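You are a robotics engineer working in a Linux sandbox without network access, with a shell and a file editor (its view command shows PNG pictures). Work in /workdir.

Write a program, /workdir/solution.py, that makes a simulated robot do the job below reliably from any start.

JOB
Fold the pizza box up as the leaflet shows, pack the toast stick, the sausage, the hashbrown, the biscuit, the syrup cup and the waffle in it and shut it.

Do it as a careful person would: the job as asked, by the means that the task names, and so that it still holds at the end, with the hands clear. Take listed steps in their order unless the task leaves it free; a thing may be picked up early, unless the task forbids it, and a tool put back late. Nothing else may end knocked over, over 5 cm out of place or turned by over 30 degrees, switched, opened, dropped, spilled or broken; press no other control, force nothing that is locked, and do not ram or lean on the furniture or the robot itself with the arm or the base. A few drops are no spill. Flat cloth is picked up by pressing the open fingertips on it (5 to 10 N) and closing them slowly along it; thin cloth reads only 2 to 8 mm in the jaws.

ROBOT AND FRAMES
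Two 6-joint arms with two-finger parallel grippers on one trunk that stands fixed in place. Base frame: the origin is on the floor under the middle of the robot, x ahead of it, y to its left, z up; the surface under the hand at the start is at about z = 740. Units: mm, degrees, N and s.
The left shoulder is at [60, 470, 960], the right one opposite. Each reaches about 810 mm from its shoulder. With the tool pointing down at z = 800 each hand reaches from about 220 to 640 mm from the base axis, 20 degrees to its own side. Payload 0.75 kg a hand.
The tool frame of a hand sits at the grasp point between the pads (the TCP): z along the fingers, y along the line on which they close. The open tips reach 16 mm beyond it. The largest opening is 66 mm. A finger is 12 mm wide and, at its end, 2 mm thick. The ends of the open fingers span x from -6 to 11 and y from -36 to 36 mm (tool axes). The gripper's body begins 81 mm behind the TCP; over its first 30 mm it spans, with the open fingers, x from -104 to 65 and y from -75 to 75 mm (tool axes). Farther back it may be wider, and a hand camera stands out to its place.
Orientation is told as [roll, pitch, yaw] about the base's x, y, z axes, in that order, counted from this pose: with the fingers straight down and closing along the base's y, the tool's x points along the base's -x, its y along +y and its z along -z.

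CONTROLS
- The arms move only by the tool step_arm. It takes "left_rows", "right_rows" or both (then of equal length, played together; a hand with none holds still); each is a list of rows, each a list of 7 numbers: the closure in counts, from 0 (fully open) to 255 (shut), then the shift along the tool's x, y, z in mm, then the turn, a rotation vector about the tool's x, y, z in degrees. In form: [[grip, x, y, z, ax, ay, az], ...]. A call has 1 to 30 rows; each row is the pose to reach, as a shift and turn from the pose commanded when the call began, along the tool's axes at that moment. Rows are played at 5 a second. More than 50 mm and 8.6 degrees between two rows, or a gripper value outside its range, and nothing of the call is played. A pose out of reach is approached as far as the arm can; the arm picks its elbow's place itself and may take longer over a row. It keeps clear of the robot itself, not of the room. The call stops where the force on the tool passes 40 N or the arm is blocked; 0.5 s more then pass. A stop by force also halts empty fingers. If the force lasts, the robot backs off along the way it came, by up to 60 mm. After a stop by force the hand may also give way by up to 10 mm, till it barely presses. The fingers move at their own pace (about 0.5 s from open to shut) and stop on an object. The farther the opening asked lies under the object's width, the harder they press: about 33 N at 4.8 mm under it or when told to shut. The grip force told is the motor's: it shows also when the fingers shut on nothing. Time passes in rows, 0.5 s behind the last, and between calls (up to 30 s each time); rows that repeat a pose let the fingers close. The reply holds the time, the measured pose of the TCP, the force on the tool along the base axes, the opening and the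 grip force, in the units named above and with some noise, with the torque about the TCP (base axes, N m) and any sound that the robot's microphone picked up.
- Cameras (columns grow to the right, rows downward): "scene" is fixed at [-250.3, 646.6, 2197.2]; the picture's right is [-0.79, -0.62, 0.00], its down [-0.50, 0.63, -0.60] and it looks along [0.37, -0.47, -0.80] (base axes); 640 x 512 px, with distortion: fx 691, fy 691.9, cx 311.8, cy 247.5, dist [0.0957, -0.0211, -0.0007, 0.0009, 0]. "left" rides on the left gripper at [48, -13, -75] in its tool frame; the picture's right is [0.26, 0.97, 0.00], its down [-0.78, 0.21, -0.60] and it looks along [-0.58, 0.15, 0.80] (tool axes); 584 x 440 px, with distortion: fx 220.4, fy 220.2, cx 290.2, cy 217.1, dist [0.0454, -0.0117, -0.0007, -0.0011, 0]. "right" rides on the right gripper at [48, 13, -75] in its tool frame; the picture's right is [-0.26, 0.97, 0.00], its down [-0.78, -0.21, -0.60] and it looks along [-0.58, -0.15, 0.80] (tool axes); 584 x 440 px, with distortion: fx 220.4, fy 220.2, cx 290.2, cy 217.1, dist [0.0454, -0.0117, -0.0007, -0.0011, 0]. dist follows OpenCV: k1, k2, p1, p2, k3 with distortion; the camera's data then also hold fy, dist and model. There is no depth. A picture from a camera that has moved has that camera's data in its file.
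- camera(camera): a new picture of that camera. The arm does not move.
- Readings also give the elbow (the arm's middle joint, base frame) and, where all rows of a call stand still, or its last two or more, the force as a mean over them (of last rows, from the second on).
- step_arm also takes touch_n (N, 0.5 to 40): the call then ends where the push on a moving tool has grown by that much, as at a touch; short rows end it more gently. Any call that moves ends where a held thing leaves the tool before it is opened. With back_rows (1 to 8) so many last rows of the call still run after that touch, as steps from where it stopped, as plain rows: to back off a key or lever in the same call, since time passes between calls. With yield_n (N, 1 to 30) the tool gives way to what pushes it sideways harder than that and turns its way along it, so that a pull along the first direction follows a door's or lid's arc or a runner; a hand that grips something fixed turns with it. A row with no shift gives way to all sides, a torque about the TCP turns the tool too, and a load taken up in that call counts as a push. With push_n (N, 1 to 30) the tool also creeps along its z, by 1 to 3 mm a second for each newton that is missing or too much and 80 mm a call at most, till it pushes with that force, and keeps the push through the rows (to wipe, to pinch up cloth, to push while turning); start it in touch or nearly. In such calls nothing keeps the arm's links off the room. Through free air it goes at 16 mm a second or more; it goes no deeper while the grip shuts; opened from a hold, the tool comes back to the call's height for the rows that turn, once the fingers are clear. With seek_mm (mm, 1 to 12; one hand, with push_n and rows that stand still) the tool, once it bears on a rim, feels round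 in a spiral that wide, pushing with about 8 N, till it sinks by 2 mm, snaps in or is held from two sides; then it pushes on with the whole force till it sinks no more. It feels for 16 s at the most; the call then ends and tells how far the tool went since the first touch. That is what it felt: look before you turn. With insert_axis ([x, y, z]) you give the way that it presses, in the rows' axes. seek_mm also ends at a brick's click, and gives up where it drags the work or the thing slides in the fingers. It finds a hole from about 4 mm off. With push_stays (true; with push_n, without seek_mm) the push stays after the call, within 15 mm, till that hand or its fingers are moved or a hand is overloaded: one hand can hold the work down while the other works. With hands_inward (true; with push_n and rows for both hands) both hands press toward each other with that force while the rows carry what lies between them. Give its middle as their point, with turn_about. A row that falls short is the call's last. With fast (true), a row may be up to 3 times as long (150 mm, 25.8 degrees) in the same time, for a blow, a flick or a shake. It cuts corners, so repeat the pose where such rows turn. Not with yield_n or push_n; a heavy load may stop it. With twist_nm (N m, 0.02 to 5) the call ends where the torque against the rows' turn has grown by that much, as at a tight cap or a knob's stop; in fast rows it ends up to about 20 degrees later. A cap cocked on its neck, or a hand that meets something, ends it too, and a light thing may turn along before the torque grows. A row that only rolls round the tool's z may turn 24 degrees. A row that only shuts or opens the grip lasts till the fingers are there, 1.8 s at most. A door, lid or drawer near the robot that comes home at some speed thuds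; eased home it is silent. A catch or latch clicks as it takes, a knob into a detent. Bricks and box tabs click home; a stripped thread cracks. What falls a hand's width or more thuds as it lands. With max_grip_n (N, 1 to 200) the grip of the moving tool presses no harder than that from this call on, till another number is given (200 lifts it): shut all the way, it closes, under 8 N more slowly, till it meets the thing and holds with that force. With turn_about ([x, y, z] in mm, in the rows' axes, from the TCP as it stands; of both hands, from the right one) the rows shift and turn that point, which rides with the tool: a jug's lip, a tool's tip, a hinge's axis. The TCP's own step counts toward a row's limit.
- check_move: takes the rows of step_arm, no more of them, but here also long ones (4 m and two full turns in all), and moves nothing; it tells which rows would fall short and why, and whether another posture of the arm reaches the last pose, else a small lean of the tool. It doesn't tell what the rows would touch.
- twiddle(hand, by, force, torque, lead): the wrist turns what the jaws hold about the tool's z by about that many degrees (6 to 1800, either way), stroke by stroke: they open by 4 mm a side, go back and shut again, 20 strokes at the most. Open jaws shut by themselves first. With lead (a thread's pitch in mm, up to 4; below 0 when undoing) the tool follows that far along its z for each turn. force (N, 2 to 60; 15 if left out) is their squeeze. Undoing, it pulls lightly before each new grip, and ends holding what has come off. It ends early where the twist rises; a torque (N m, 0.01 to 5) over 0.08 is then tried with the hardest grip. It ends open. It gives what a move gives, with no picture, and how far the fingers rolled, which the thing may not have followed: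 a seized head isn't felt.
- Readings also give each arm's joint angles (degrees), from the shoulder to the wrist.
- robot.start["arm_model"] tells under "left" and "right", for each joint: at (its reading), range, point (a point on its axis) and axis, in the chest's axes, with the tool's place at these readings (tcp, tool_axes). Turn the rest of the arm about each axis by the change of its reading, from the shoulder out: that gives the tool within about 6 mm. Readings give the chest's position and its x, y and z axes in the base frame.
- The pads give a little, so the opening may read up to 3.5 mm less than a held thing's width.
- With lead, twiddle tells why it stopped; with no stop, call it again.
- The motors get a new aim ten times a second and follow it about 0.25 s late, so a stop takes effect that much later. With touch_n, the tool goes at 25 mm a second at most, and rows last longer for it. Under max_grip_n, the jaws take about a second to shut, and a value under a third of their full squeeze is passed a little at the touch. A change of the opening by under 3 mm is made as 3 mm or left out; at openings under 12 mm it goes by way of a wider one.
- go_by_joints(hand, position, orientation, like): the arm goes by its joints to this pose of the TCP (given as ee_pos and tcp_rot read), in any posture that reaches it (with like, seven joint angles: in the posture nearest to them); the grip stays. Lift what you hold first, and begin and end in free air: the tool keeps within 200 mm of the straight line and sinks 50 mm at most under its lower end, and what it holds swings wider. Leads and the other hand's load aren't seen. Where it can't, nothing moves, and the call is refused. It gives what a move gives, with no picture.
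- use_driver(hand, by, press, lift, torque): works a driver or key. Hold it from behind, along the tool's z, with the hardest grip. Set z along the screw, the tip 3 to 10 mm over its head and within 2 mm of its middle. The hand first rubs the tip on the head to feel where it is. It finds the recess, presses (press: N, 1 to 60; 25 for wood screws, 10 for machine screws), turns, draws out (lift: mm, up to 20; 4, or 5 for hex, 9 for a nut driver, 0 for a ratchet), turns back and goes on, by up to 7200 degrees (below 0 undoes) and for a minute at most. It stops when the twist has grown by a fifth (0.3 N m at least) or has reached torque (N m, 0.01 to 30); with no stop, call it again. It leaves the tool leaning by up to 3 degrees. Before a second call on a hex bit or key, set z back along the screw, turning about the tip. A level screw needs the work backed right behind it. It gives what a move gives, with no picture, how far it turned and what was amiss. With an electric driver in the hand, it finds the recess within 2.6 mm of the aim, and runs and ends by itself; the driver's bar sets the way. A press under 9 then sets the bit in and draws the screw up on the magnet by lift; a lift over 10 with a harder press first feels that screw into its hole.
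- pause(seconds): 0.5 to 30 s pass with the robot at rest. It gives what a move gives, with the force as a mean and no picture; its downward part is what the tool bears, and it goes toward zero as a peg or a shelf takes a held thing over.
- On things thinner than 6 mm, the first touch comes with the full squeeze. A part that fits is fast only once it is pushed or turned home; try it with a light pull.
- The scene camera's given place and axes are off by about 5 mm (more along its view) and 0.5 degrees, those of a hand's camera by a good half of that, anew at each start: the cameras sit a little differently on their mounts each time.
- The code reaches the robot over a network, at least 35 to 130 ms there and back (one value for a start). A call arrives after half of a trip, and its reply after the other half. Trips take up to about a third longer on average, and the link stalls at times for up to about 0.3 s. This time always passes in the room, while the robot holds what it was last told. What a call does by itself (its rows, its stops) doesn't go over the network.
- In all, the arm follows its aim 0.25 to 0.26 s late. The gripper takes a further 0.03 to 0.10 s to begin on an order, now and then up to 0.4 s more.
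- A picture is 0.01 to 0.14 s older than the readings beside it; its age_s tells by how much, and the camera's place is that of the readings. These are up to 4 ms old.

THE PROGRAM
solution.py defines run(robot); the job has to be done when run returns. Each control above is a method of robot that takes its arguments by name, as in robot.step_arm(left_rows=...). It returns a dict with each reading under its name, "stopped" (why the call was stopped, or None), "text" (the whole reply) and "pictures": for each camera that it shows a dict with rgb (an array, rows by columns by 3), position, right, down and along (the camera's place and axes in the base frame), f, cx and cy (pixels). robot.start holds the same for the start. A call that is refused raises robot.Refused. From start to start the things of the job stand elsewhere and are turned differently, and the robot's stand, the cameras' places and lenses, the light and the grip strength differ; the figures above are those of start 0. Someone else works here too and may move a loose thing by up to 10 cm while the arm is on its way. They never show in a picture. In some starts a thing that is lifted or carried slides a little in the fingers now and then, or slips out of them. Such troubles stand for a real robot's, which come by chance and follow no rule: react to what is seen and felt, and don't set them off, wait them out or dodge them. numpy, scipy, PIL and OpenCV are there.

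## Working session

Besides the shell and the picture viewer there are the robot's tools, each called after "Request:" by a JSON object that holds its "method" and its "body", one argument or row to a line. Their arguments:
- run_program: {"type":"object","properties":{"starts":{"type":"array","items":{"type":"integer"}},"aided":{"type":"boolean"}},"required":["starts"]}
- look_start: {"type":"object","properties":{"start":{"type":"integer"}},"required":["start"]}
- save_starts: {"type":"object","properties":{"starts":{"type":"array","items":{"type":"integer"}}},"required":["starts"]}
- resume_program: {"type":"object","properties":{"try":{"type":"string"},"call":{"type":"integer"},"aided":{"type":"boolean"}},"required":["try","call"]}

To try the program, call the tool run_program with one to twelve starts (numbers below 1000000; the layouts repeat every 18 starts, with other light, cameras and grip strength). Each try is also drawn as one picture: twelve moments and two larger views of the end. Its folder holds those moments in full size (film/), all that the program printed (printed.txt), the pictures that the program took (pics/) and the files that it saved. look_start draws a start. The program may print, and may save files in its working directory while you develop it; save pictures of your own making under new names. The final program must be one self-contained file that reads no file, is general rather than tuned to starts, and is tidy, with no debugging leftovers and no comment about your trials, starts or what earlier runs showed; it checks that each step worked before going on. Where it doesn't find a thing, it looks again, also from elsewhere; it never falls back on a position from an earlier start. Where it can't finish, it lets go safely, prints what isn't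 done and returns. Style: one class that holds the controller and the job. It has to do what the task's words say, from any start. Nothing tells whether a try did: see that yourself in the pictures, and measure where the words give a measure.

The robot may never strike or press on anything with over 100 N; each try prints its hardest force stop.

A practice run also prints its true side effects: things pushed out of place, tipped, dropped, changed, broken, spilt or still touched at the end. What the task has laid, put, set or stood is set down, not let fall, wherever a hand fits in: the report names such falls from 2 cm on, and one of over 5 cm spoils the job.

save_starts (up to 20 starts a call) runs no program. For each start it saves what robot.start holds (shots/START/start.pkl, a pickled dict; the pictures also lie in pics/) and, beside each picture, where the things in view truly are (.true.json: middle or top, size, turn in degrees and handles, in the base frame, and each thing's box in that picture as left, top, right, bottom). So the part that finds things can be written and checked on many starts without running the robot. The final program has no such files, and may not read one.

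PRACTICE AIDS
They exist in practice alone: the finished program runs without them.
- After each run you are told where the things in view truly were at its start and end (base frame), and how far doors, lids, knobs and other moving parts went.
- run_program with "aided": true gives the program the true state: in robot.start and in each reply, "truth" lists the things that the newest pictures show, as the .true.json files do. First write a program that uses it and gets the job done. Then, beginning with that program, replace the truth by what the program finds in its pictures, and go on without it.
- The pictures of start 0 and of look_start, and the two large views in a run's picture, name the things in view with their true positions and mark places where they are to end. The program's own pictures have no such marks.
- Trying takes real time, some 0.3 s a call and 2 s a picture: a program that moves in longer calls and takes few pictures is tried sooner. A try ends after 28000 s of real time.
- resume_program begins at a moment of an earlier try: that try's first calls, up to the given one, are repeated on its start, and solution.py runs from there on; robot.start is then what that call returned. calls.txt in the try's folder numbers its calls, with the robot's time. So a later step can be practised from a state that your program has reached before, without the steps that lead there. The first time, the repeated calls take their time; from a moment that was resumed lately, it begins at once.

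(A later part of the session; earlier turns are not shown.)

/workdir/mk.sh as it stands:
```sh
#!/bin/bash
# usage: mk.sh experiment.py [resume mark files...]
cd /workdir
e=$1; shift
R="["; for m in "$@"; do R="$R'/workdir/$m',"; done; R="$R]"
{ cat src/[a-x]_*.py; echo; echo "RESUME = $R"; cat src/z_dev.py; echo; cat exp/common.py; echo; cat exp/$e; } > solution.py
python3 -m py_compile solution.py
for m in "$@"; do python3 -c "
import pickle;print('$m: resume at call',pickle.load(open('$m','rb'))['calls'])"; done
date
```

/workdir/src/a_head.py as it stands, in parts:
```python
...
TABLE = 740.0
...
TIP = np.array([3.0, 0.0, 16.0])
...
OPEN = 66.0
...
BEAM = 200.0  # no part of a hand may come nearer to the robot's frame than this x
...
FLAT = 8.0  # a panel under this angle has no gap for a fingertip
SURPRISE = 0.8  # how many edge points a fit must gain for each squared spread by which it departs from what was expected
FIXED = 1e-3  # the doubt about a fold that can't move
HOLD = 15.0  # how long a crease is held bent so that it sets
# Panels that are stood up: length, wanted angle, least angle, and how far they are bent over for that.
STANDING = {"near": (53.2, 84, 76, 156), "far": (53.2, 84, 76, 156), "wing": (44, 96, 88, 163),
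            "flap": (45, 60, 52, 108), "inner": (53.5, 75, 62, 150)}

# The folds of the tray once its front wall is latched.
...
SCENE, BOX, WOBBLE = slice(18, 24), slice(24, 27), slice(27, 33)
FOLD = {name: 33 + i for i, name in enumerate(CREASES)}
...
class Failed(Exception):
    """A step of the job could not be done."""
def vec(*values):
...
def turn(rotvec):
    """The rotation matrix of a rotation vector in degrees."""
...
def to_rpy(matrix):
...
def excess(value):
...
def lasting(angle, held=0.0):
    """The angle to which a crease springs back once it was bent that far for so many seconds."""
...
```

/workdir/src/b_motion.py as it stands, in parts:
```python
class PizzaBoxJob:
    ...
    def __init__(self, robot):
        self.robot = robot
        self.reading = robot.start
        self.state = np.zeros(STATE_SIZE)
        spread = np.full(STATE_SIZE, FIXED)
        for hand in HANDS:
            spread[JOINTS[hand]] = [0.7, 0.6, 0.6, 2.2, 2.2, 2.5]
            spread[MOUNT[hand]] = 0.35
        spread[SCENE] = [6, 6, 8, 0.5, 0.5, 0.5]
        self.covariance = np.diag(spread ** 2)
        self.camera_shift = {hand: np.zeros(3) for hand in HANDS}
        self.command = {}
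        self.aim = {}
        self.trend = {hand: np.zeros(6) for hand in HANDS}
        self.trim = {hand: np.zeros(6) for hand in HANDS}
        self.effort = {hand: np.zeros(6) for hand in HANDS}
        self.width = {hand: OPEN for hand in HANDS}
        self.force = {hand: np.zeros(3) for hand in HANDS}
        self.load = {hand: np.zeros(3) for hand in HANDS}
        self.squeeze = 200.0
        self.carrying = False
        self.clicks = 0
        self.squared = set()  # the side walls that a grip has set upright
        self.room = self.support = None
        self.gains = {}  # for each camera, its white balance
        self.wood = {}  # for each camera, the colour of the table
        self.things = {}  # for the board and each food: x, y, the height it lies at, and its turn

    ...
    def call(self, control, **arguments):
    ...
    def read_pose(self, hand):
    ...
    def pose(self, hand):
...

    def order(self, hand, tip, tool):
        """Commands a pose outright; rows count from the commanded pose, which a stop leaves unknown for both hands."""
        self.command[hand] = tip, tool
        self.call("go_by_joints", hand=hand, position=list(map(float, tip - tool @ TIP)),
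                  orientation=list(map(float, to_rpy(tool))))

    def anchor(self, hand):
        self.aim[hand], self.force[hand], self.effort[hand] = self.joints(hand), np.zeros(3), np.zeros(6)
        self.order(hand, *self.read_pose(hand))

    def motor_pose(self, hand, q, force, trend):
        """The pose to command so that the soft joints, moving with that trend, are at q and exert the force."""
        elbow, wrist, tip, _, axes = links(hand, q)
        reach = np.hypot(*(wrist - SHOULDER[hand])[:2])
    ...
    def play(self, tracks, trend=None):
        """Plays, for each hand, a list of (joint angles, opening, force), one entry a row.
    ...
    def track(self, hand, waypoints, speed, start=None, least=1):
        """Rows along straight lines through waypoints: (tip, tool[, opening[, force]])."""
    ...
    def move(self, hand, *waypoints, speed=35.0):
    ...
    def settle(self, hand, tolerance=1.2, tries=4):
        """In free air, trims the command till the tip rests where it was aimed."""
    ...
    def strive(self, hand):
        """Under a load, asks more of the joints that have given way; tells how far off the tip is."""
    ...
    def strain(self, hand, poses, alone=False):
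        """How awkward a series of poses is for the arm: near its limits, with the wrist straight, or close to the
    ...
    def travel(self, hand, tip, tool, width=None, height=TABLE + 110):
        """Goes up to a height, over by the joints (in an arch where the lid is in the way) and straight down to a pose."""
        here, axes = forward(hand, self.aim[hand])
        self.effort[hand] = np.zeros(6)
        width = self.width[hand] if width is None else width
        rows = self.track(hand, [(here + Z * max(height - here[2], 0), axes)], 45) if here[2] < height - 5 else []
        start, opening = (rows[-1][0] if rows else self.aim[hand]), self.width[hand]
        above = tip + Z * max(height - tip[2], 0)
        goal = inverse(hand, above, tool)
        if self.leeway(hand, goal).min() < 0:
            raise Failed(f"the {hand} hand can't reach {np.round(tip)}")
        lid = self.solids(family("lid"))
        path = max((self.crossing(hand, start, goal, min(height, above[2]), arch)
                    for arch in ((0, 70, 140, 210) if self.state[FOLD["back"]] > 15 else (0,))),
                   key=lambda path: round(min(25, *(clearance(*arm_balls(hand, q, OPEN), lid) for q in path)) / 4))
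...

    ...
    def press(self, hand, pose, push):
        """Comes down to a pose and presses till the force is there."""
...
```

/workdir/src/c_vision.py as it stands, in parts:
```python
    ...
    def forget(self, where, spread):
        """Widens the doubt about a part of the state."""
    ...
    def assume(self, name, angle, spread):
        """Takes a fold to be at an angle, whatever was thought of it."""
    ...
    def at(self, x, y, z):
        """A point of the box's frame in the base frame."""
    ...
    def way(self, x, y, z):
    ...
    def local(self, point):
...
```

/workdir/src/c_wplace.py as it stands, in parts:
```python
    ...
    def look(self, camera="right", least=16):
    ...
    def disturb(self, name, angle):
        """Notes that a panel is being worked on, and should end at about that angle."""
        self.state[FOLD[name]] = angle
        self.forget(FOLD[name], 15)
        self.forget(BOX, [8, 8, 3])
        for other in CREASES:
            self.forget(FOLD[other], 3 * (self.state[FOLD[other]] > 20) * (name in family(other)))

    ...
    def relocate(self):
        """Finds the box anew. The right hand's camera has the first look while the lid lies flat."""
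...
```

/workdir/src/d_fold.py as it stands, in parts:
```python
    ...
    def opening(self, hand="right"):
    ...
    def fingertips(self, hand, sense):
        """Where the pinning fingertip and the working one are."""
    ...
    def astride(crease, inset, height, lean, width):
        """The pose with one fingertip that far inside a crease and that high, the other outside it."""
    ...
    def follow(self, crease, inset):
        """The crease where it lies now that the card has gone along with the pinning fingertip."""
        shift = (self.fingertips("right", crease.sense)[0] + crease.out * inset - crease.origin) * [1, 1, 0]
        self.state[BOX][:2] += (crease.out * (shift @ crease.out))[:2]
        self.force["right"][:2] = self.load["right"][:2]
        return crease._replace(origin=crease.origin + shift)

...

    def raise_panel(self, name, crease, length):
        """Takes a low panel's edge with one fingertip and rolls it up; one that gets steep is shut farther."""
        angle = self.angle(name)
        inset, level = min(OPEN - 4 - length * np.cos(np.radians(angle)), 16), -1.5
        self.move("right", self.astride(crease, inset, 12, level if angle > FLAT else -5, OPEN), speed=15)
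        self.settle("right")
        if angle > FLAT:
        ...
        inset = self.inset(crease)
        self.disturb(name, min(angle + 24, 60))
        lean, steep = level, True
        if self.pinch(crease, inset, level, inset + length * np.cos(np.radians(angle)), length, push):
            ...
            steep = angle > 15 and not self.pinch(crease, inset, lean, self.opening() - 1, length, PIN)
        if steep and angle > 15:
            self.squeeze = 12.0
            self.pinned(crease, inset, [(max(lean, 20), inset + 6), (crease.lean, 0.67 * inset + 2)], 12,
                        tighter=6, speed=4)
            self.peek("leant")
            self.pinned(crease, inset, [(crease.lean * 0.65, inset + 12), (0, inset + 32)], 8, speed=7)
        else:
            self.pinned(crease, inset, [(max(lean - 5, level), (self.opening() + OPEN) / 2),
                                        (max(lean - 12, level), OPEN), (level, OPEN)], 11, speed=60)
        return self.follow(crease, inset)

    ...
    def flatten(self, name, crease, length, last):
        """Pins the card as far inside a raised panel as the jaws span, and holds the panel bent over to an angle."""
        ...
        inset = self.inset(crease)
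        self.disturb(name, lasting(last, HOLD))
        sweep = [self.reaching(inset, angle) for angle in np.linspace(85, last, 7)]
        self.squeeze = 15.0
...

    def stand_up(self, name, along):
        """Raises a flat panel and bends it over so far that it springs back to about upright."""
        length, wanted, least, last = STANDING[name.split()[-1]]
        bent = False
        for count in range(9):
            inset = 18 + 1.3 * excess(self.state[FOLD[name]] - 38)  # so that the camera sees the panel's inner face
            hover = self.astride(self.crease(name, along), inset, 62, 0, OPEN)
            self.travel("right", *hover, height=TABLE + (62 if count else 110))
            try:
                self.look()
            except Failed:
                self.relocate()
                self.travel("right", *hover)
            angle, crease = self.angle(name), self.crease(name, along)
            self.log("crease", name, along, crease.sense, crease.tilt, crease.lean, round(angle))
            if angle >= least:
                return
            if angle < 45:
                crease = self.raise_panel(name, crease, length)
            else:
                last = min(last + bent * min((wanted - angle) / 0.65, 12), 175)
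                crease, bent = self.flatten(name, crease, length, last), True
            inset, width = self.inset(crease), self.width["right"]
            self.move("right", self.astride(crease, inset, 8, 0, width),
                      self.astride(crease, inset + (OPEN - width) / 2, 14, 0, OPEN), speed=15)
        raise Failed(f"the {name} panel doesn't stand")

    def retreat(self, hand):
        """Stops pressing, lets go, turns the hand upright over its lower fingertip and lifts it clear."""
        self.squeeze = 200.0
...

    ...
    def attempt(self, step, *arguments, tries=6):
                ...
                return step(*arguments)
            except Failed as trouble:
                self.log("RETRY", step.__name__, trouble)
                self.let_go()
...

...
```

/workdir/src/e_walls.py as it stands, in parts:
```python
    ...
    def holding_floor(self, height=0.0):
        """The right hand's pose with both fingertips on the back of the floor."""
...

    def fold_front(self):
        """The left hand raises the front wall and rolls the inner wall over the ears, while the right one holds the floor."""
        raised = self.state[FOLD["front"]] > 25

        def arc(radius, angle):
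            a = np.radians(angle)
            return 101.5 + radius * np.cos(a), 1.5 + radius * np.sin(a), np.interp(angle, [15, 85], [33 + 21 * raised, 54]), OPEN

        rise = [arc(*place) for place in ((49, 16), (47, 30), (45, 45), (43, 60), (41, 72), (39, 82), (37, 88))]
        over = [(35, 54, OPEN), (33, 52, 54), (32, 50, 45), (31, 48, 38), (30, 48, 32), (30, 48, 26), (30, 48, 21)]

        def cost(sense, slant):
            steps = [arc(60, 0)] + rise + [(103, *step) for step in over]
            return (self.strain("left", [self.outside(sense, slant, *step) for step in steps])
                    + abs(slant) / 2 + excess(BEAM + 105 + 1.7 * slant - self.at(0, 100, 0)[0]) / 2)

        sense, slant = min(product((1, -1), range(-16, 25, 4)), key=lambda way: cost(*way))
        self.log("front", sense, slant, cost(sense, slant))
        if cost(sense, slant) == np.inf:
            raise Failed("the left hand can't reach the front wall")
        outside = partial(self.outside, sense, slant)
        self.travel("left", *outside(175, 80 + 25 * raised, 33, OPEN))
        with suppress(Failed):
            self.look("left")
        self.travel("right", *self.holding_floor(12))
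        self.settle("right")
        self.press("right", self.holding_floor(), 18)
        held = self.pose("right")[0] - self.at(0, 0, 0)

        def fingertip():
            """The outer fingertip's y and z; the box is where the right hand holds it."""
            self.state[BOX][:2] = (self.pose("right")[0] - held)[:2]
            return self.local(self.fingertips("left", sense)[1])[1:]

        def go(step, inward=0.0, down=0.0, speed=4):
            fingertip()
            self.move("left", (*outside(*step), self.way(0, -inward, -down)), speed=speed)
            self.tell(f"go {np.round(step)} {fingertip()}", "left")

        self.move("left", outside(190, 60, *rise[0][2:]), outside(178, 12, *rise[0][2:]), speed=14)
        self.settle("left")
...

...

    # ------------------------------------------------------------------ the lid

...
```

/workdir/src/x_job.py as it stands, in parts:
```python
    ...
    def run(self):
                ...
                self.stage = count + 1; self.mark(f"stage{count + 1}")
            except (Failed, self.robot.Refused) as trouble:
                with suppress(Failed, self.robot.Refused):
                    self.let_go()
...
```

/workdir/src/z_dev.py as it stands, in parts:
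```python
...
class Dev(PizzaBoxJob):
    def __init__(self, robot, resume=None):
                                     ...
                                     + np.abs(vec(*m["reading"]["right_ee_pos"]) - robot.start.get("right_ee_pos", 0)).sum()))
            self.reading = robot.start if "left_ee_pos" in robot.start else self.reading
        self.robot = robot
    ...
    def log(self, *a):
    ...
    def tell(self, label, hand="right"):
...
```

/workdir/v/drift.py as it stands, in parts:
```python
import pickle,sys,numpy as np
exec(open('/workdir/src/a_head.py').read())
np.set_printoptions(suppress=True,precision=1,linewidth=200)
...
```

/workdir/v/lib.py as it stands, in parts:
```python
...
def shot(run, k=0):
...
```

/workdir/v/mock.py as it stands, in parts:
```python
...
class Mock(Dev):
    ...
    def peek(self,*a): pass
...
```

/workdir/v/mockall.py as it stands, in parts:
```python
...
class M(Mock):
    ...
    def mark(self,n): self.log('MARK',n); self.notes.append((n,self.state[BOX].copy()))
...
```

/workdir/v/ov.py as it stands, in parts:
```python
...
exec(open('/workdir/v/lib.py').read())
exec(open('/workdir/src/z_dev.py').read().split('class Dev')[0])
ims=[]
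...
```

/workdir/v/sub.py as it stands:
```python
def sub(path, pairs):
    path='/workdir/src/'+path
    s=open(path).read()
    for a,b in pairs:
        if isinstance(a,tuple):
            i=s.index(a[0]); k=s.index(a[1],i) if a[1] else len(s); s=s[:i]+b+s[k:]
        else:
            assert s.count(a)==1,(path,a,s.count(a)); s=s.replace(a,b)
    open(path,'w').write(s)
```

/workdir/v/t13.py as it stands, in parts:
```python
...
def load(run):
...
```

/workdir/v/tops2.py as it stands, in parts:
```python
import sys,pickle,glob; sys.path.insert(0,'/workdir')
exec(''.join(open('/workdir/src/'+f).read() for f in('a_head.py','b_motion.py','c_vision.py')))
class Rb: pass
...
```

```bash
cd /workdir; python3 - <<'E'
exec(open('/workdir/v/sub.py').read())
sub('a_head.py',[("SURPRISE = 0.8 ","SURPRISE = 0.5 "),
('''# Panels that are stood up: length, wanted angle, least angle, and how far they are bent over for that.
STANDING = {"near": (53.2, 84, 76, 156), "far": (53.2, 84, 76, 156), "wing": (44, 96, 88, 163),
            "flap": (45, 60, 52, 108), "inner": (53.5, 75, 62, 150)}
''','''# Panels that are stood up: length, the angle gained by each lift, the angle kept after they were leant over, the
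# least angle that will do, and how far they are held bent for that.
Standing = namedtuple("Standing", "length gain leant least bend")
STANDING = {"near": Standing(53.2, 14, 70, 80, 156), "far": Standing(53.2, 14, 70, 80, 156),
            "wing": Standing(44, 16, 76, 88, 163), "flap": Standing(45, 9, 62, 50, 0), "inner": Standing(53.5, 7, 59, 47, 0)}
''')])
sub('b_motion.py',[(('    def order(self','    def anchor('),'''    def order(self, hand, tip, tool):
        """Commands a pose outright. Rows count from the commanded pose, and after a stop that is only about
        where each hand stands."""
        try:
            self.call("go_by_joints", hand=hand, position=list(map(float, tip - tool @ TIP)),
                      orientation=list(map(float, to_rpy(tool))))
            self.command[hand] = tip, tool
            self.adrift.discard(hand)
        except self.robot.Refused:
            self.command[hand] = self.read_pose(hand)
            self.adrift.add(hand)

'''),
("        self.aim = {}\n","        self.adrift = set()  # the hands whose commanded pose is known only roughly\n        self.aim = {}\n"),
("""        self.effort[hand] = np.zeros(6)
        width = self.width[hand] if""","""        self.effort[hand] = np.zeros(6)
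        if hand in self.adrift:
            self.order(hand, *self.command[hand])
        width = self.width[hand] if"""),
])
sub('c_wplace.py',[('''        self.state[FOLD[name]] = angle
        self.forget(FOLD[name], 15)
        self.forget(BOX, [8, 8, 3])
''','''        self.assume(name, angle, 11)
        self.forget(BOX, [5, 5, 2])
''')])
sub('d_fold.py',[
('''        self.state[BOX][:2] += (crease.out * (shift @ crease.out))[:2]
''',''),
('''"""The crease where it lies now that the card has gone along with the pinning fingertip."""''','''"""The crease as it lies to the pinning fingertip, wherever that has slid to."""'''),
('''    def raise_panel(self, name, crease, length):''','''    def raise_panel(self, name, crease, panel):'''),
('''        angle = self.angle(name)
        inset, level''','''        angle, length = self.angle(name), panel.length
        inset, level'''),
('''        self.disturb(name, min(angle + 24, 60))
''','''        self.disturb(name, angle + panel.gain)
        self.state[BOX][:2] -= 4 * crease.out[:2]
'''),
('''            self.peek("leant")
''','''            self.peek("leant")
            self.assume(name, panel.leant, 11)
'''),
('''        self.disturb(name, lasting(last, HOLD))
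''','''        self.disturb(name, lasting(last, HOLD) - 4)
'''),
(('    def stand_up(','    def retreat('),'''    def stand_up(self, name, along):
        """Raises a flat panel and bends it over so far that it springs back to about upright."""
        panel = STANDING[name.split()[-1]]
        bend, held = panel.bend, not panel.bend
        for count in range(14):
            inset = 18 + 1.3 * excess(self.state[FOLD[name]] - 38)  # so that the camera sees the panel's inner face
            try:
                for height in (150, 62)[not count:]:
                    hover = self.astride(self.crease(name, along), inset * (height < 100), height, 0, OPEN)
                    self.travel("right", *hover, height=TABLE + (62 if count else 110))
                    self.look()
            except Failed:
                self.relocate()
                self.travel("right", *self.astride(self.crease(name, along), inset, 62, 0, OPEN))
            angle, crease = self.angle(name), self.crease(name, along)
            self.log("crease", name, along, crease.sense, crease.tilt, crease.lean, round(angle))
            if held and angle >= panel.least:
                return
            if angle < 47:
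                crease = self.raise_panel(name, crease, panel)
            else:
                bend = min(bend + held * 10, 175)
                crease, held = self.flatten(name, crease, panel.length, bend), True
            inset, width = self.inset(crease), self.width["right"]
            self.move("right", self.astride(crease, inset, 8, 0, width),
                      self.astride(crease, inset + (OPEN - width) / 2, 14, 0, OPEN), speed=15)
        raise Failed(f"the {name} panel doesn't stand")

'''),
('''            except Failed as trouble:
                self.log("RETRY"''','''            except (Failed, self.robot.Refused) as trouble:
                self.log("RETRY"'''),
])
E
grep -n "flap" runs/077_start231/log.txt | grep -E 'crease|leant|rolled' | sed -E 's/ tip.*box//' | cut -c1-170 | head -20; grep -E "crease (near|far) wing" runs/077_start231/log.txt
```

```text
304:[647 1277s] crease flap 0 -1 0 34 0
307:[656 1293s] rolled 34 56.3 inset 9.0 (457, -268, 742, -22, 0) near=89 NBE=73 flap=45 NW=97 FW=97 FBE=73
309:[660 1298s] crease flap 0 -1 0 34 15
311:[668 1314s] rolled 34 50.2 inset 15.3 (459, -266, 742, -22, 0) near=89 NBE=73 flap=67 NW=97 FW=97 FBE=73
314:[673 1321s] crease flap 0 -1 0 34 31
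316:[682 1337s] rolled 34 41.7 inset 14.5 (458, -265, 742, -23, 0) near=89 NBE=73 flap=94 NW=97 FW=97 FBE=73
318:[684 1340s] leant (458, -266, 742, -23, 0) near=89 NBE=73 flap=135 NW=97 FW=97 FBE=73
320:[688 1345s] crease flap 0 -1 0 34 69
[522 1028s] crease near wing -305 -1 0 46.0 0
[536 1051s] crease near wing -305 -1 18 46.0 27
[552 1078s] crease near wing -305 -1 18 46.0 45
[568 1104s] crease near wing -305 -1 18 46.0 81
[581 1141s] crease near wing -305 -1 18 46.0 97
[583 1147s] crease far wing -225 1 0 46.0 0
[598 1170s] crease far wing -225 1 0 46.0 14
[613 1195s] crease far wing -225 1 0 46.0 39
[628 1220s] crease far wing -225 1 0 46.0 77
[639 1254s] crease far wing -225 1 0 46.0 98
```

```bash
cd /workdir; python3 - <<'E'
exec(open('/workdir/v/sub.py').read())
sub('a_head.py',[('"flap": Standing(45, 9, 62, 50, 0), "inner": Standing(53.5, 7, 59, 47, 0)}','"flap": Standing(45, 15, 67, 52, 0), "inner": Standing(53.5, 7, 59, 45, 0)}')])
sub('d_fold.py',[
('''        if steep and angle > 15:
            self.squeeze = 12.0''','''        leant = steep and angle > 15
        if leant:
            self.squeeze = 12.0'''),
('''                                        (max(lean - 12, level), OPEN), (level, OPEN)], 11, speed=60)
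        return self.follow(crease, inset)''','''                                        (max(lean - 12, level), OPEN), (level, OPEN)], 11, speed=60)
        return self.follow(crease, inset), leant'''),
('''"""Takes a low panel's edge with one fingertip and rolls it up; one that gets steep is shut farther."""''',
 '''"""Takes a low panel's edge with one fingertip and rolls it up; tells if it got so steep that it could be leant over."""'''),
("        bend, held = panel.bend, not panel.bend\n","        bend, bent = panel.bend, False\n"),
("            if held and angle >= panel.least:","            if bent and angle >= panel.least:"),
('''            if angle < 47:
                crease = self.raise_panel(name, crease, panel)
            else:
                bend = min(bend + held * 10, 175)
                crease, held = self.flatten(name, crease, panel.length, bend), True
''','''            if angle < 50 or not bend:
                crease, leant = self.raise_panel(name, crease, panel)
                bent = leant and not bend
            else:
                bend = min(bend + 10 * bent, 175)
                crease, bent = self.flatten(name, crease, panel.length, bend), True
'''),
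])
sub('e_walls.py',[(('    def fold_front(self):','    # ------------------------------------------------------------------ the lid'),'''    def fold_front(self):
        """The left hand raises the front wall and bends the inner wall over the ears, while the right one holds the floor."""
        raised = self.state[FOLD["front"]] > 35

        def arc(radius, angle):
            a = np.radians(angle)
            return 101.5 + radius * np.cos(a), 1.5 + radius * np.sin(a), np.interp(angle, [15, 85], [33 + 21 * raised, 54]), OPEN

        rise = [arc(*place) for place in ((49, 16), (48, 32), (47, 46), (45, 60), (44, 72), (43, 82), (42, 88))][raised:]
        way_in = [(y, z, *rise[0][2:]) for y, z in (
            ((185, 70), (165, 48)) if raised else ((200, 85), (204, 38), (191, 24), (178, 11)))]

        def cost(sense, slant):
            steps = way_in + [(160, 1, 33, OPEN)] * (not raised) + rise + [(103, 40, 52, 20), (150, 80, 50, 50)]
            return (self.strain("left", [self.outside(sense, slant, *step) for step in steps])
                    + abs(slant) / 2 + excess(BEAM + 105 + 1.7 * slant - self.at(0, 100, 0)[0]) / 2)

        sense, slant = min(product((1, -1), range(-16, 25, 4)), key=lambda way: cost(*way))
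        self.log("front", sense, slant, cost(sense, slant))
        if cost(sense, slant) == np.inf:
            raise Failed("the left hand can't reach the front wall")

        def outside(y, z, lean, width):
            return self.outside(sense, slant, y, z + self.table_felt, lean, width)

        def fingertip():
            """The outer fingertip's y and z."""
            return self.local(self.fingertips("left", sense)[1])[1:] - [0, self.table_felt]

        def go(step, inward=0.0, down=0.0, speed=4):
            self.state[BOX][:2] = (self.pose("right")[0] - held)[:2]
            self.move("left", (*outside(*step), self.way(0, -inward, -down)), speed=speed)
            self.tell(f"go {np.round(step)} {fingertip()}", "left")

        self.travel("left", *outside(*way_in[0]))
        with suppress(Failed):
            self.look("left")
        self.travel("right", *self.holding_floor(12))
        self.settle("right")
        self.press("right", self.holding_floor(), 18)
        held = self.pose("right")[0] - self.at(0, 0, 0)
        self.move("left", outside(*way_in[1]), speed=14)
        self.settle("left")
        if not raised:
            self.move("left", *[outside(*step) for step in way_in[2:]], speed=7)
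            self.slip_under(outside, fingertip)
        for step in rise:
            go(step)
            self.strive("left")
        self.effort["left"][:] = 0
        for y in (101, 98, 95, 92):
            go((y, *rise[-1][1:]), 5)
            if vec(*self.reading["left_contact_force"]) @ self.way(0, 1, 0) > 5.5:
                break
        else:
            raise Failed("the front wall isn't up")
        for name, angle in (("front", 52), ("top", 20), ("inner", 66)):
            self.assume(name, angle, 9)
        wall = fingertip()[0]
        self.squeeze, down = 15.0, 0.0
        for width in (OPEN, 54, 45, 37, 30, 24, 20):
            go((wall, 41, 52, width), 4, down, speed=2)
            down = np.clip(down + 0.7 * (fingertip()[1] - 41) + 1.5, 0, 12)
        if self.opening("left") > 34 or abs(fingertip()[0] - wall) > 9:
            raise Failed("the inner wall doesn't bend over")
        self.latch_front(outside, fingertip)

    def slip_under(self, outside, fingertip):
        """Brings the outer fingertip under the front wall. A wall that lies flat is first lifted by its edge."""
        def arc(radius, angle):
            return outside(101.5 + radius * np.cos(np.radians(angle)), 1.5 + radius * np.sin(np.radians(angle)), 33, OPEN)

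        def radius():
            return np.linalg.norm(fingertip() - [101.5, 1.5])

        self.press("left", outside(173, 1.2, 33, OPEN), 7)
        if abs(fingertip()[1] - 1.2) > 14:
            raise Failed("the left hand doesn't get down beside the front wall")
        self.table_felt += fingertip()[1] - 1.2
        edge = 166
        for _ in range(4):
            self.move("left", outside(edge + 6, 2.2, 33, OPEN), speed=4)
            for y in np.arange(edge + 2, edge - 17, -3.0):
                self.move("left", (*outside(y, 1.7, 33, OPEN), -Z), speed=3)
                self.tell(f"feel {y} {fingertip()}", "left")
                if fingertip()[0] > y + 3.5:
                    break
            else:
                return
            edge = fingertip()[0]
            for angles in ((0, 2, 4, 7), (10, 13), (16, 19), (23, 28, 33), (38, 43, 48)):
                held = radius()
                if held < edge - 101.5 - 5:
                    break
                self.move("left", *[(*arc(held, a), turn(self.way(a, 0, 0)) @ self.way(0, -9, 2)) for a in angles], speed=5)
                self.tell(f"lift {fingertip()}", "left")
                top = angles[-1]
            self.move("left", *[arc(edge - 101.5 + 8, a) for a in np.linspace(top, 6, 4)], speed=6)
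        raise Failed("the front wall doesn't come up")

    def latch_front(self, outside, fingertip):
        """The right hand pushes the inner wall's foot to the slots; the left one presses it down till its tabs click.

        The left hand holds the wall near its top: a hold lower down would tip the box over.
        """
        wall = fingertip()[0]

        def pushing(y, z):
            return self.pushing(-X, 0, fingertip()[0] - 103 + y, z, 42, 44.0)

        def push(foot, outward, down):
            self.play({"right": self.track("right", [(*pushing(*foot), self.way(0, outward, -outward / 3))], 4, least=3),
                       "left": self.track("left", [(*outside(wall, 41, 52, 20), self.way(0, -3 - outward, -down))], 4, least=3)})
            self.tell(f"push {foot} {outward}"); self.tell(f"press {down} {fingertip()}", "left")

        self.clicks = 0
        self.move("left", (*outside(wall, 41, 52, 20), self.way(0, -3, -11)))
        self.mark("clamped")
        self.move("right", self.holding_floor(4), speed=3)
        self.move("right", self.holding_floor(70), pushing(56, 84), speed=14)
        self.settle("right", tries=2)
        for foot, outward in (((58, 58), 0), ((60, 40), 1), ((68, 30), 3), ((77, 23), 5), ((85, 19), 7), ((93, 17), 7)):
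            push(foot, outward, 10)
        self.squeeze = 200.0
        for outward in (7, 10, 13):
            for down in range(12, 46, 3):
                push((93, 17), outward, down)
                if self.clicks or np.linalg.norm(self.reading["left_contact_force"]) > 31:
                    break
            self.call("pause", seconds=3 if self.clicks else HOLD)
            push((93, 17), outward, 8)
            if self.clicks:
                break
        push((78, 22), 0, 4)
        self.move("right", pushing(26, 62), speed=14)
        y, z = fingertip()
        self.move("left", outside(y + 2, z, 52, 29), outside(y + 5, z, 52, 45), speed=1.5)
        self.tell("loose", "left")
        self.move("left", outside(150, 80, 50, 50), speed=12)
        if not self.clicks:
            raise Failed("the front wall's tabs aren't in their slots")

''')])
sub('b_motion.py',[("        self.clicks = 0\n","        self.clicks = 0\n        self.table_felt = 0.0  # how much higher the left hand feels the table than it is thought to be\n")])
sub('z_dev.py',[("self.reading = robot.start if","self.reading = robot.start if")])
E
cat exp/full.py exp/common.py | head -40; ls exp | tail -8; cat v/mockall.py | head -60
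```

```text
def experiment(j):
    j.run()
e3.py
e4.py
e5.py
e6.py
e7.py
e8.py
e9.py
full.py
"""Dry run of the whole job on the saved layouts. usage: mockall.py '[layouts]'"""
import sys,os,types,pickle,random,io,contextlib
os.makedirs('/tmp/mock',exist_ok=True)
src=open('/workdir/v/mock.py').read()
exec(open('/workdir/v/g5.py').read().split("if __name__")[0]); layout_=layout
LAY={k:layout(k) for k in eval(sys.argv[1])}
os.chdir('/tmp/mock')
exec(open('/workdir/solution.py').read())
exec(src[src.index('class Mock'):src.index('m=pickle.load')])
class M(Mock):
    def survey_right(self): pass
    def mark(self,n): self.log('MARK',n); self.notes.append((n,self.state[BOX].copy()))
    def sight(self,*a): return True
    def pack(self): pickle.dump(self.state,open(f'state{k}.pkl','wb')) if len(sys.argv)>2 else super().pack()
    def shift(self,*a): self.shifts+=1; super().shift(*a)
    def match(self,name,*a): return 0.5,self.things[name].copy()
    def log(self,*a):
        super().log(*a)
        if a[0] in('front','pin tray','wing','shut','RETRY','plan'): self.out.append(a)
for k,l in LAY.items():
    random.seed(k)
    st=pickle.load(open(f'/workdir/shots/{k}/start.pkl','rb'))
    j=M(types.SimpleNamespace(start=st,Refused=KeyboardInterrupt)); j.logfile=open(f'log{k}.txt','w',buffering=1); j.notes=[]; j.out=[]; j.shifts=0
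    j.state,j.room,j.support,j.things=l.state,l.room,l.support,l.things; j.truth={}
    for h in HANDS: j.anchor(h)
    j.play({h:j.track(h,[(PARKED[h],DOWN)],45) for h in HANDS})
    try: j.run()
    except Exception: print(traceback.format_exc()[-300:])
    def d(n,y):
        b=dict(j.notes).get(n)
        return '-' if b is None else f"{b.astype(int)} {np.linalg.norm(b[:2]+turn(Z*b[2])[:2,1]*y-SHOULDER['left'][:2]):.0f}"
    print(k,'t',int(j.reading['time_s']),'shifts',j.shifts,'front',d('ready',101),'back',d('stage7',101),
          *[f"{a[0]}:{' '.join(str(round(x)) if isinstance(x,float) and x<1e9 else str(x) for x in a[1:])}" for a in j.out if a[0] in ('front','RETRY')][:3],'|',*[f"{a[2][:2]}{a[3][0].upper()}{a[1]}" for a in j.out if a[0]=='plan'],flush=True)
```

```bash
cd /workdir; sed -i 's/        edge = 166$/        edge = 163/; s/outside(edge + 6, 2.2, 33, OPEN)/outside(edge + 8, 2.2, 33, OPEN)/' src/e_walls.py; ./mk.sh full.py; sed -n '/class Mock/,/m=pickle.load/p' v/mock.py | head -70
```

```text
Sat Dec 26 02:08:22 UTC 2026
class Mock(Dev):
    def call(self, control, **a):
        r=dict(self.reading,stopped=None,text=''); self.calls+=1
        for h in HANDS:
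            if control=='step_arm' and h+'_rows' in a:
                rows=a[h+'_rows']; assert 1<=len(rows)<=30
                r['time_s']+=0.2*len(rows)+0.5
                q=self.aim[h]-self.state[JOINTS[h]]; tip,tool=forward(h,q)
                r[h+'_ee_pos']=list(tip-tool@TIP); r[h+'_tcp_rot']=list(to_rpy(tool)); r[h+'_joint angles']=list(np.insert(q,2,0))
                r[h+'_contact_force']=list(-self.force[h])
                w=OPEN*(1-rows[-1][0]/255)
                r[h+'_width']=min(OPEN,max(w+(9 if h=='right' and 28<w<58 and random.random()<0.9 else 0),2.5))
        if control=='pause': r['time_s']+=a['seconds']
        self.clicks+=self.force['left'][2]<-25
        self.reading=r; return r
    def look(self,camera='right',least=0): self.covariance=np.diag(np.minimum(np.diag(self.covariance),1))
    def peek(self,*a): pass
    def tell(self,*a): pass
    def angles(self): return {}
    def snap(self,*a): pass
    def get_ready(self): pass
    def sync(self,*a): pass
    def survey_left(self): pass
    def shoot(self,name): return dict(name=name)
    def observe(self,p,*a,**k): self.look()
    def spotted(self,*a): pass
    def match(self,name,picture,near,span):
        if name not in self.things:
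            t=self.truth[name.replace('board','serving board')]; self.things[name]=vec(*t['centre'][:2],t['foot_top_z'][0],t['yaw'])
        return 0.5,self.things[name].copy()
    def sight(self,name,picture,near,span):
        self.match(name,picture,near,span); return True
    def grip(self,hand,width,rows=1):
        super().grip(hand,width,rows)
        if self.squeeze==4 and width==0: self.reading[hand+'_width']=self.food_width
    def pick_up(self,plan):
        self.food_width=THINGS[plan.name].size[1]; return super().pick_up(plan)
m=pickle.load(open(mark,'rb'))
```

```bash
cd /workdir; sed -i "s/r\[h+'_contact_force'\]=list(-self.force\[h\])/r[h+'_contact_force']=list(-self.force[h]*([1.2,1.2,1] if h=='left' else 1))/" v/mock.py; export OMP_NUM_THREADS=1 OPENBLAS_NUM_THREADS=1; (timeout 500 python3 v/mockall.py '[0,1,2,3,4,5,6,7,8]' x > /tmp/m1.txt 2>&1 &  timeout 500 python3 v/mockall.py '[9,10,11,12,13,14,15,16,17]' x > /tmp/m2.txt 2>&1; wait); cat /tmp/m1.txt /tmp/m2.txt | grep -v 'The box is folded' | cut -c1-200
```

```text
~~~^^
  File "<string>", line 2123, in run
  File "<string>", line 2064, in fold_front_wall
  File "<string>", line 1308, in attempt
  File "<string>", line 2079, in close_front
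  File "<string>", line 1413, in fold_front
TypeError: slice indices must be integers or None or have an __index__ method

0 t 478 shifts 4 front [ 317 -273    2] 690 back - |
~~~^^
  File "<string>", line 2123, in run
  File "<string>", line 2064, in fold_front_wall
  File "<string>", line 1308, in attempt
  File "<string>", line 2079, in close_front
  File "<string>", line 1413, in fold_front
TypeError: slice indices must be integers or None or have an __index__ method

1 t 558 shifts 4 front [357 -85   2] 541 back - |
~~~^^
  File "<string>", line 2123, in run
  File "<string>", line 2064, in fold_front_wall
  File "<string>", line 1308, in attempt
  File "<string>", line 2079, in close_front
  File "<string>", line 1413, in fold_front
TypeError: slice indices must be integers or None or have an __index__ method

2 t 522 shifts 4 front [ 332 -244   -8] 679 back - |
~~~^^
  File "<string>", line 2123, in run
  File "<string>", line 2064, in fold_front_wall
  File "<string>", line 1308, in attempt
  File "<string>", line 2079, in close_front
  File "<string>", line 1413, in fold_front
TypeError: slice indices must be integers or None or have an __index__ method

3 t 476 shifts 5 front [ 321 -202   -6] 633 back - |
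~~~^^
  File "<string>", line 2123, in run
  File "<string>", line 2064, in fold_front_wall
  File "<string>", line 1308, in attempt
  File "<string>", line 2079, in close_front
  File "<string>", line 1413, in fold_front
TypeError: slice indices must be integers or None or have an __index__ method

4 t 520 shifts 5 front [ 341 -229    0] 661 back - |
~~~^^
  File "<string>", line 2123, in run
  File "<string>", line 2064, in fold_front_wall
  File "<string>", line 1308, in attempt
  File "<string>", line 2079, in close_front
  File "<string>", line 1413, in fold_front
TypeError: slice indices must be integers or None or have an __index__ method

5 t 482 shifts 3 front [ 413 -214   15] 672 back - |
~~~^^
  File "<string>", line 2123, in run
  File "<string>", line 2064, in fold_front_wall
  File "<string>", line 1308, in attempt
  File "<string>", line 2079, in close_front
  File "<string>", line 1413, in fold_front
TypeError: slice indices must be integers or None or have an __index__ method

6 t 540 shifts 4 front [ 309 -226   -3] 648 back - |
~~~^^
  File "<string>", line 2123, in run
  File "<string>", line 2064, in fold_front_wall
  File "<string>", line 1308, in attempt
  File "<string>", line 2079, in close_front
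  File "<string>", line 1413, in fold_front
TypeError: slice indices must be integers or None or have an __index__ method

7 t 561 shifts 6 front [ 312 -181   -6] 610 back - |
~~~^^
  File "<string>", line 2123, in run
  File "<string>", line 2064, in fold_front_wall
  File "<string>", line 1308, in attempt
  File "<string>", line 2079, in close_front
  File "<string>", line 1413, in fold_front
TypeError: slice indices must be integers or None or have an __index__ method

8 t 527 shifts 5 front [ 317 -257   -8] 684 back - |
~~~^^
  File "<string>", line 2123, in run
  File "<string>", line 2064, in fold_front_wall
  File "<string>", line 1308, in attempt
  File "<string>", line 2079, in close_front
  File "<string>", line 1413, in fold_front
TypeError: slice indices must be integers or None or have an __index__ method

9 t 470 shifts 3 front [ 434 -261    0] 733 back - |
~~~^^
  File "<string>", line 2123, in run
  File "<string>", line 2064, in fold_front_wall
  File "<string>", line 1308, in attempt
  File "<string>", line 2079, in close_front
  File "<string>", line 1413, in fold_front
TypeError: slice indices must be integers or None or have an __index__ method

10 t 482 shifts 3 front [ 310 -189   -5] 617 back - |
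~~~^^
  File "<string>", line 2123, in run
  File "<string>", line 2064, in fold_front_wall
  File "<string>", line 1308, in attempt
  File "<string>", line 2079, in close_front
  File "<string>", line 1413, in fold_front
TypeError: slice indices must be integers or None or have an __index__ method

11 t 514 shifts 6 front [ 358 -231   -2] 673 back - |
~~~^^
  File "<string>", line 2123, in run
  File "<string>", line 2064, in fold_front_wall
  File "<string>", line 1308, in attempt
  File "<string>", line 2079, in close_front
  File "<string>", line 1413, in fold_front
TypeError: slice indices must be integers or None or have an __index__ method

12 t 577 shifts 5 front [ 341 -182   -3] 622 back - |
~~~^^
  File "<string>", line 2123, in run
  File "<string>", line 2064, in fold_front_wall
  File "<string>", line 1308, in attempt
  File "<string>", line 2079, in close_front
  File "<string>", line 1413, in fold_front
TypeError: slice indices must be integers or None or have an __index__ method

13 t 529 shifts 4 front [ 372 -245    0] 689 back - |
~~~^^
  File "<string>", line 2123, in run
  File "<string>", line 2064, in fold_front_wall
  File "<string>", line 1308, in attempt
  File "<string>", line 2079, in close_front
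  File "<string>", line 1413, in fold_front
TypeError: slice indices must be integers or None or have an __index__ method

14 t 560 shifts 5 front [ 342 -214    0] 649 back - |
~~~^^
  File "<string>", line 2123, in run
  File "<string>", line 2064, in fold_front_wall
  File "<string>", line 1308, in attempt
  File "<string>", line 2079, in close_front
  File "<string>", line 1413, in fold_front
TypeError: slice indices must be integers or None or have an __index__ method

15 t 474 shifts 4 front [ 297 -297   -2] 710 back - |
~~~^^
  File "<string>", line 2123, in run
  File "<string>", line 2064, in fold_front_wall
  File "<string>", line 1308, in attempt
  File "<string>", line 2079, in close_front
  File "<string>", line 1413, in fold_front
TypeError: slice indices must be integers or None or have an __index__ method

16 t 506 shifts 3 front [ 320 -166   -3] 598 back - |
~~~^^
  File "<string>", line 2123, in run
  File "<string>", line 2064, in fold_front_wall
  File "<string>", line 1308, in attempt
  File "<string>", line 2079, in close_front
  File "<string>", line 1413, in fold_front
TypeError: slice indices must be integers or None or have an __index__ method

17 t 523 shifts 6 front [ 345 -226   12] 653 back - |
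```

```bash
cd /workdir; sed -i 's/raised = self.state\[FOLD\["front"\]\] > 35/raised = int(self.state[FOLD["front"]] > 35)/' src/e_walls.py; ./mk.sh full.py; cat > mock.sh <<'E'
#!/bin/bash
# mock.sh [x]
cd /workdir; export OMP_NUM_THREADS=1 OPENBLAS_NUM_THREADS=1
(timeout 560 python3 v/mockall.py "${A:-[0,1,2,3,4,5,6,7,8]}" $1 > /tmp/m1.txt 2>&1 &  timeout 560 python3 v/mockall.py "${B:-[9,10,11,12,13,14,15,16,17]}" $1 > /tmp/m2.txt 2>&1; wait)
cat /tmp/m1.txt /tmp/m2.txt | grep -vE 'The box is folded|^$|^ ' | awk '!s[$0]++' | cut -c1-170
E
chmod +x mock.sh; ./mock.sh x
```

```text
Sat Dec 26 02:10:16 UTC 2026
0 t 1118 shifts 7 front [ 317 -273    2] 690 back [ 328 -211   32] 634 front:1 0 11 |
1 t 1225 shifts 8 front [357 -85   2] 541 back [399 -44   2] 532 front:1 0 0 |
2 t 1173 shifts 7 front [ 332 -244   -8] 679 back [ 384 -156   -9] 628 front:1 8 13 |
3 t 1129 shifts 9 front [ 321 -202   -6] 633 back [ 399 -104    6] 576 front:1 0 3 |
4 t 1189 shifts 9 front [ 341 -229    0] 661 back [ 407 -108    0] 591 front:1 0 6 |
5 t 1074 shifts 4 front [ 413 -214   15] 672 back [ 322 -191   32] 613 front:1 -4 10 |
6 t 1150 shifts 6 front [ 309 -226   -3] 648 back [ 401 -105   15] 572 front:1 0 4 |
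7 t 1179 shifts 8 front [ 312 -181   -6] 610 back [ 359 -138   -6] 595 front:1 0 0 |
8 t 1148 shifts 7 front [ 317 -257   -8] 684 back [ 319 -267   15] 681 front:1 4 14 |
Stopped because the left hand can't reach the front wall. Not done: folding the front wall, folding the wings and the flap, raising the back wall and the lid, packing the
9 t 501 shifts 3 front [ 434 -261    0] 733 back - front:1 -16 inf RETRY:close_front the left hand can't reach the front wall front:1 -16 inf |
10 t 1128 shifts 7 front [ 310 -189   -5] 617 back [ 423 -129    0] 617 front:1 0 0 |
11 t 1149 shifts 9 front [ 358 -231   -2] 673 back [ 390 -136    2] 601 front:1 0 11 |
12 t 1202 shifts 8 front [ 341 -182   -3] 622 back [ 361 -146   26] 586 front:1 0 1 |
13 t 1163 shifts 7 front [ 372 -245    0] 689 back [ 379 -161    0] 619 front:1 4 14 |
14 t 1195 shifts 8 front [ 342 -214    0] 649 back [ 386 -155    6] 613 front:1 0 4 |
15 t 1144 shifts 8 front [ 297 -297   -2] 710 back [ 326 -234   33] 655 front:1 4 23 |
16 t 1125 shifts 5 front [ 320 -166   -3] 598 back [ 380 -152   -9] 622 front:1 0 0 |
17 t 1170 shifts 10 front [ 345 -226   12] 653 back [ 359 -212   17] 645 front:1 -8 9 |
```

```bash
cd /workdir; grep -E 'place|MARK' /tmp/mock/log9.txt | head -24 | cut -c1-110; grep -E 'place|RETRY' runs/077_start229/log.txt | tail -12 | cut -c1-120; cat v/t14.py | head -30; python3 v/t14.py 077_start225 077_start229 2>&1 | tail -3
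```

```text
[3 7s] MARK stage1
[3 7s] MARK stage2
[3 7s] place [0. 0. 0.] 25 25 now 25 room -15
[57 120s] MARK near
[57 120s] place [0. 0. 0.] 36 36 now 36 room -23
[111 232s] MARK far
[111 232s] MARK stage3
[112 236s] place [0. 0. 0.] 0 0 now 0 room -15
[121 269s] MARK near_front_ear
[121 269s] place [0. 0. 0.] 0 0 now 0 room -15
[130 302s] MARK far_front_ear
[130 302s] place [0. 0. 0.] 0 0 now 0 room -15
[138 320s] MARK far_back_ear
[138 320s] place [0. 0. 0.] 4 4 now 4 room -15
[146 338s] MARK near_back_ear
[146 338s] MARK stage4
[146 338s] place [   0. -156.   36.] 37 13 now 83 room 18
[151 354s] place [0. 0. 0.] 13 13 now 13 room 18
[200 439s] MARK inner
[200 439s] place [0. 0. 0.] 0 0 now 0 room 6
[205 451s] place [  0. 228. -12.] 226 163 now 656 room 5
[210 466s] place [0. 0. 0.] 163 163 now 163 room 5
[211 470s] MARK ready
[212 474s] place [0. 0. 0.] 163 163 now 163 room 5
[576 1165s] place [0. 0. 0.] 0 0 now 0 room 8
[582 1181s] place [-144.  228.    0.] 283 169 now 806 room -11
[588 1199s] place [0. 0. 0.] 173 173 now 173 room -10
[600 1226s] RETRY close_front the left hand can't reach the front wall
[605 1240s] place [0. 0. 0.] 177 177 now 177 room -13
[606 1246s] RETRY close_front the left hand can't reach the front wall
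[608 1249s] place [0. 0. 0.] 177 177 now 177 room -13
[609 1255s] RETRY close_front the left hand can't reach the front wall
[611 1258s] place [0. 0. 0.] 177 177 now 177 room -13
[612 1264s] RETRY close_front the left hand can't reach the front wall
[614 1267s] place [0. 0. 0.] 177 177 now 177 room -13
[615 1273s] RETRY close_front the left hand can't reach the front wall
import sys
exec(open('/workdir/v/lib.py').read())
tiles=[]
for d in sys.argv[1:]:
    m=pickle.load(open(f'/workdir/runs/{d}/mark_stage1.pkl','rb'))
    pic=pickle.load(open(sorted(glob.glob(f'/workdir/runs/{d}/shot*.pkl'))[0],'rb'))[0]
    j=job_of({}); j.__dict__.update(m)
    v=j.top_view(pic,TABLE,MAP_CORNER,MAP_SIZE,MAP_STEP/2.5)[...,::-1].copy()
    r=cv2.resize(np.float32(j.room),None,fx=2.5,fy=2.5); s=cv2.resize(np.float32(j.support),None,fx=2.5,fy=2.5)
    v[np.abs(s)<2]=(255,0,0); v[np.abs(r)<2]=(0,255,0)
    for x in range(0,1000,100):
        for y in range(-1000,700,100): cv2.circle(v,(int((y+1100)/2),int(x/2)),3 if y else 5,(255,255,255) if x!=400 else (0,0,255),-1)
    tiles.append(v[::-1,::-1].copy())
cv2.imwrite('v/a.png',np.vstack(tiles))
```

View /workdir/v/a.png

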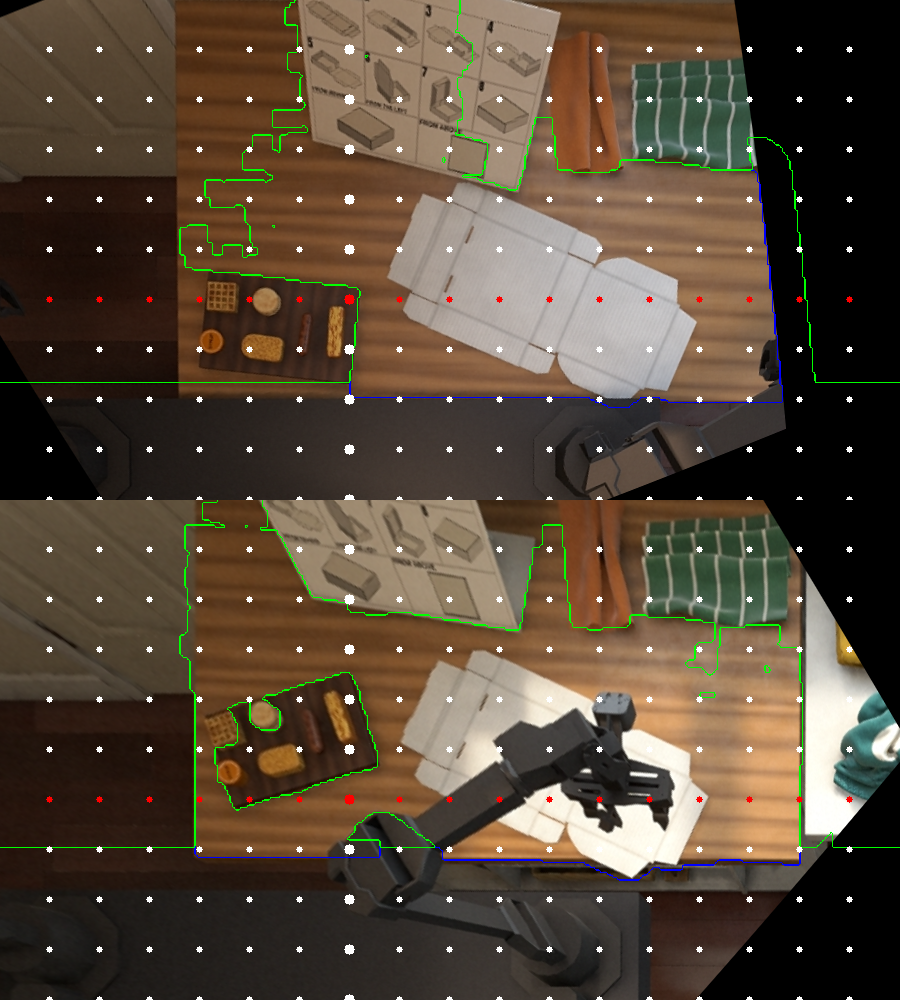

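```bash
cd /workdir; head -8 runs/077_start229/log.txt | cut -c1-200; head -12 runs/077_start229/calls.txt | cut -c1-200; python3 - <<'E'
exec(open('/workdir/v/lib.py').read())
ims=[]
for r in ('077_start229','077_start225'):
    j,pic,t=shot(r,0); print(pic['position'],pic['along']); ims.append(pic['rgb'][...,::-1])
    m=pickle.load(open(f'/workdir/runs/{r}/mark_stage1.pkl','rb')); print(m['reading']['right_ee_pos'],m['reading']['left_ee_pos'],m['reading']['left_elbow'])
cv2.imwrite('v/a.png',np.hstack(ims))
E
```

```text
[4 6s] look scene 306/0 d [  0.8 -13.   -0.3] 
[4 6s] MARK stage1 call 4
[15 26s] look right 68/0 d [-1.5 -5.8 -0. ] 
[15 26s] look right 194/0 d [-3.8 -1.2 -0.1] 
[15 26s] look right 117/0 d [-2.9 -1.1 -0.1] 
[15 26s] look right 141/0 d [-3.4 -1.4 -0.1] 
[15 26s] look right 183/0 d [-4.3  0.4 -0.1] 
[15 26s] MARK stage2 call 15
1 0.8 s go_by_joints
2 1.6 s go_by_joints
3 5.9 s step_arm
4 6.0 s camera
5 9.7 s step_arm
6 9.7 s camera
7 13.0 s step_arm
8 13.1 s camera
9 16.7 s step_arm
10 16.8 s camera
11 20.2 s step_arm
12 20.3 s camera
[ -352.8 -1101.7  2162.4] [ 0.44  0.5  -0.75]
[191.6, -698.4, 1076.4] [293.1, 471.1, 1017.8] [-4.9, 469.0, 1258.9]
[  58.3 -225.9 1867.5] [ 0.32  0.11 -0.94]
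[191.9, -697.5, 1075.5] [291.7, 469.7, 1015.9] [-5.1, 470.2, 1259.0]
```

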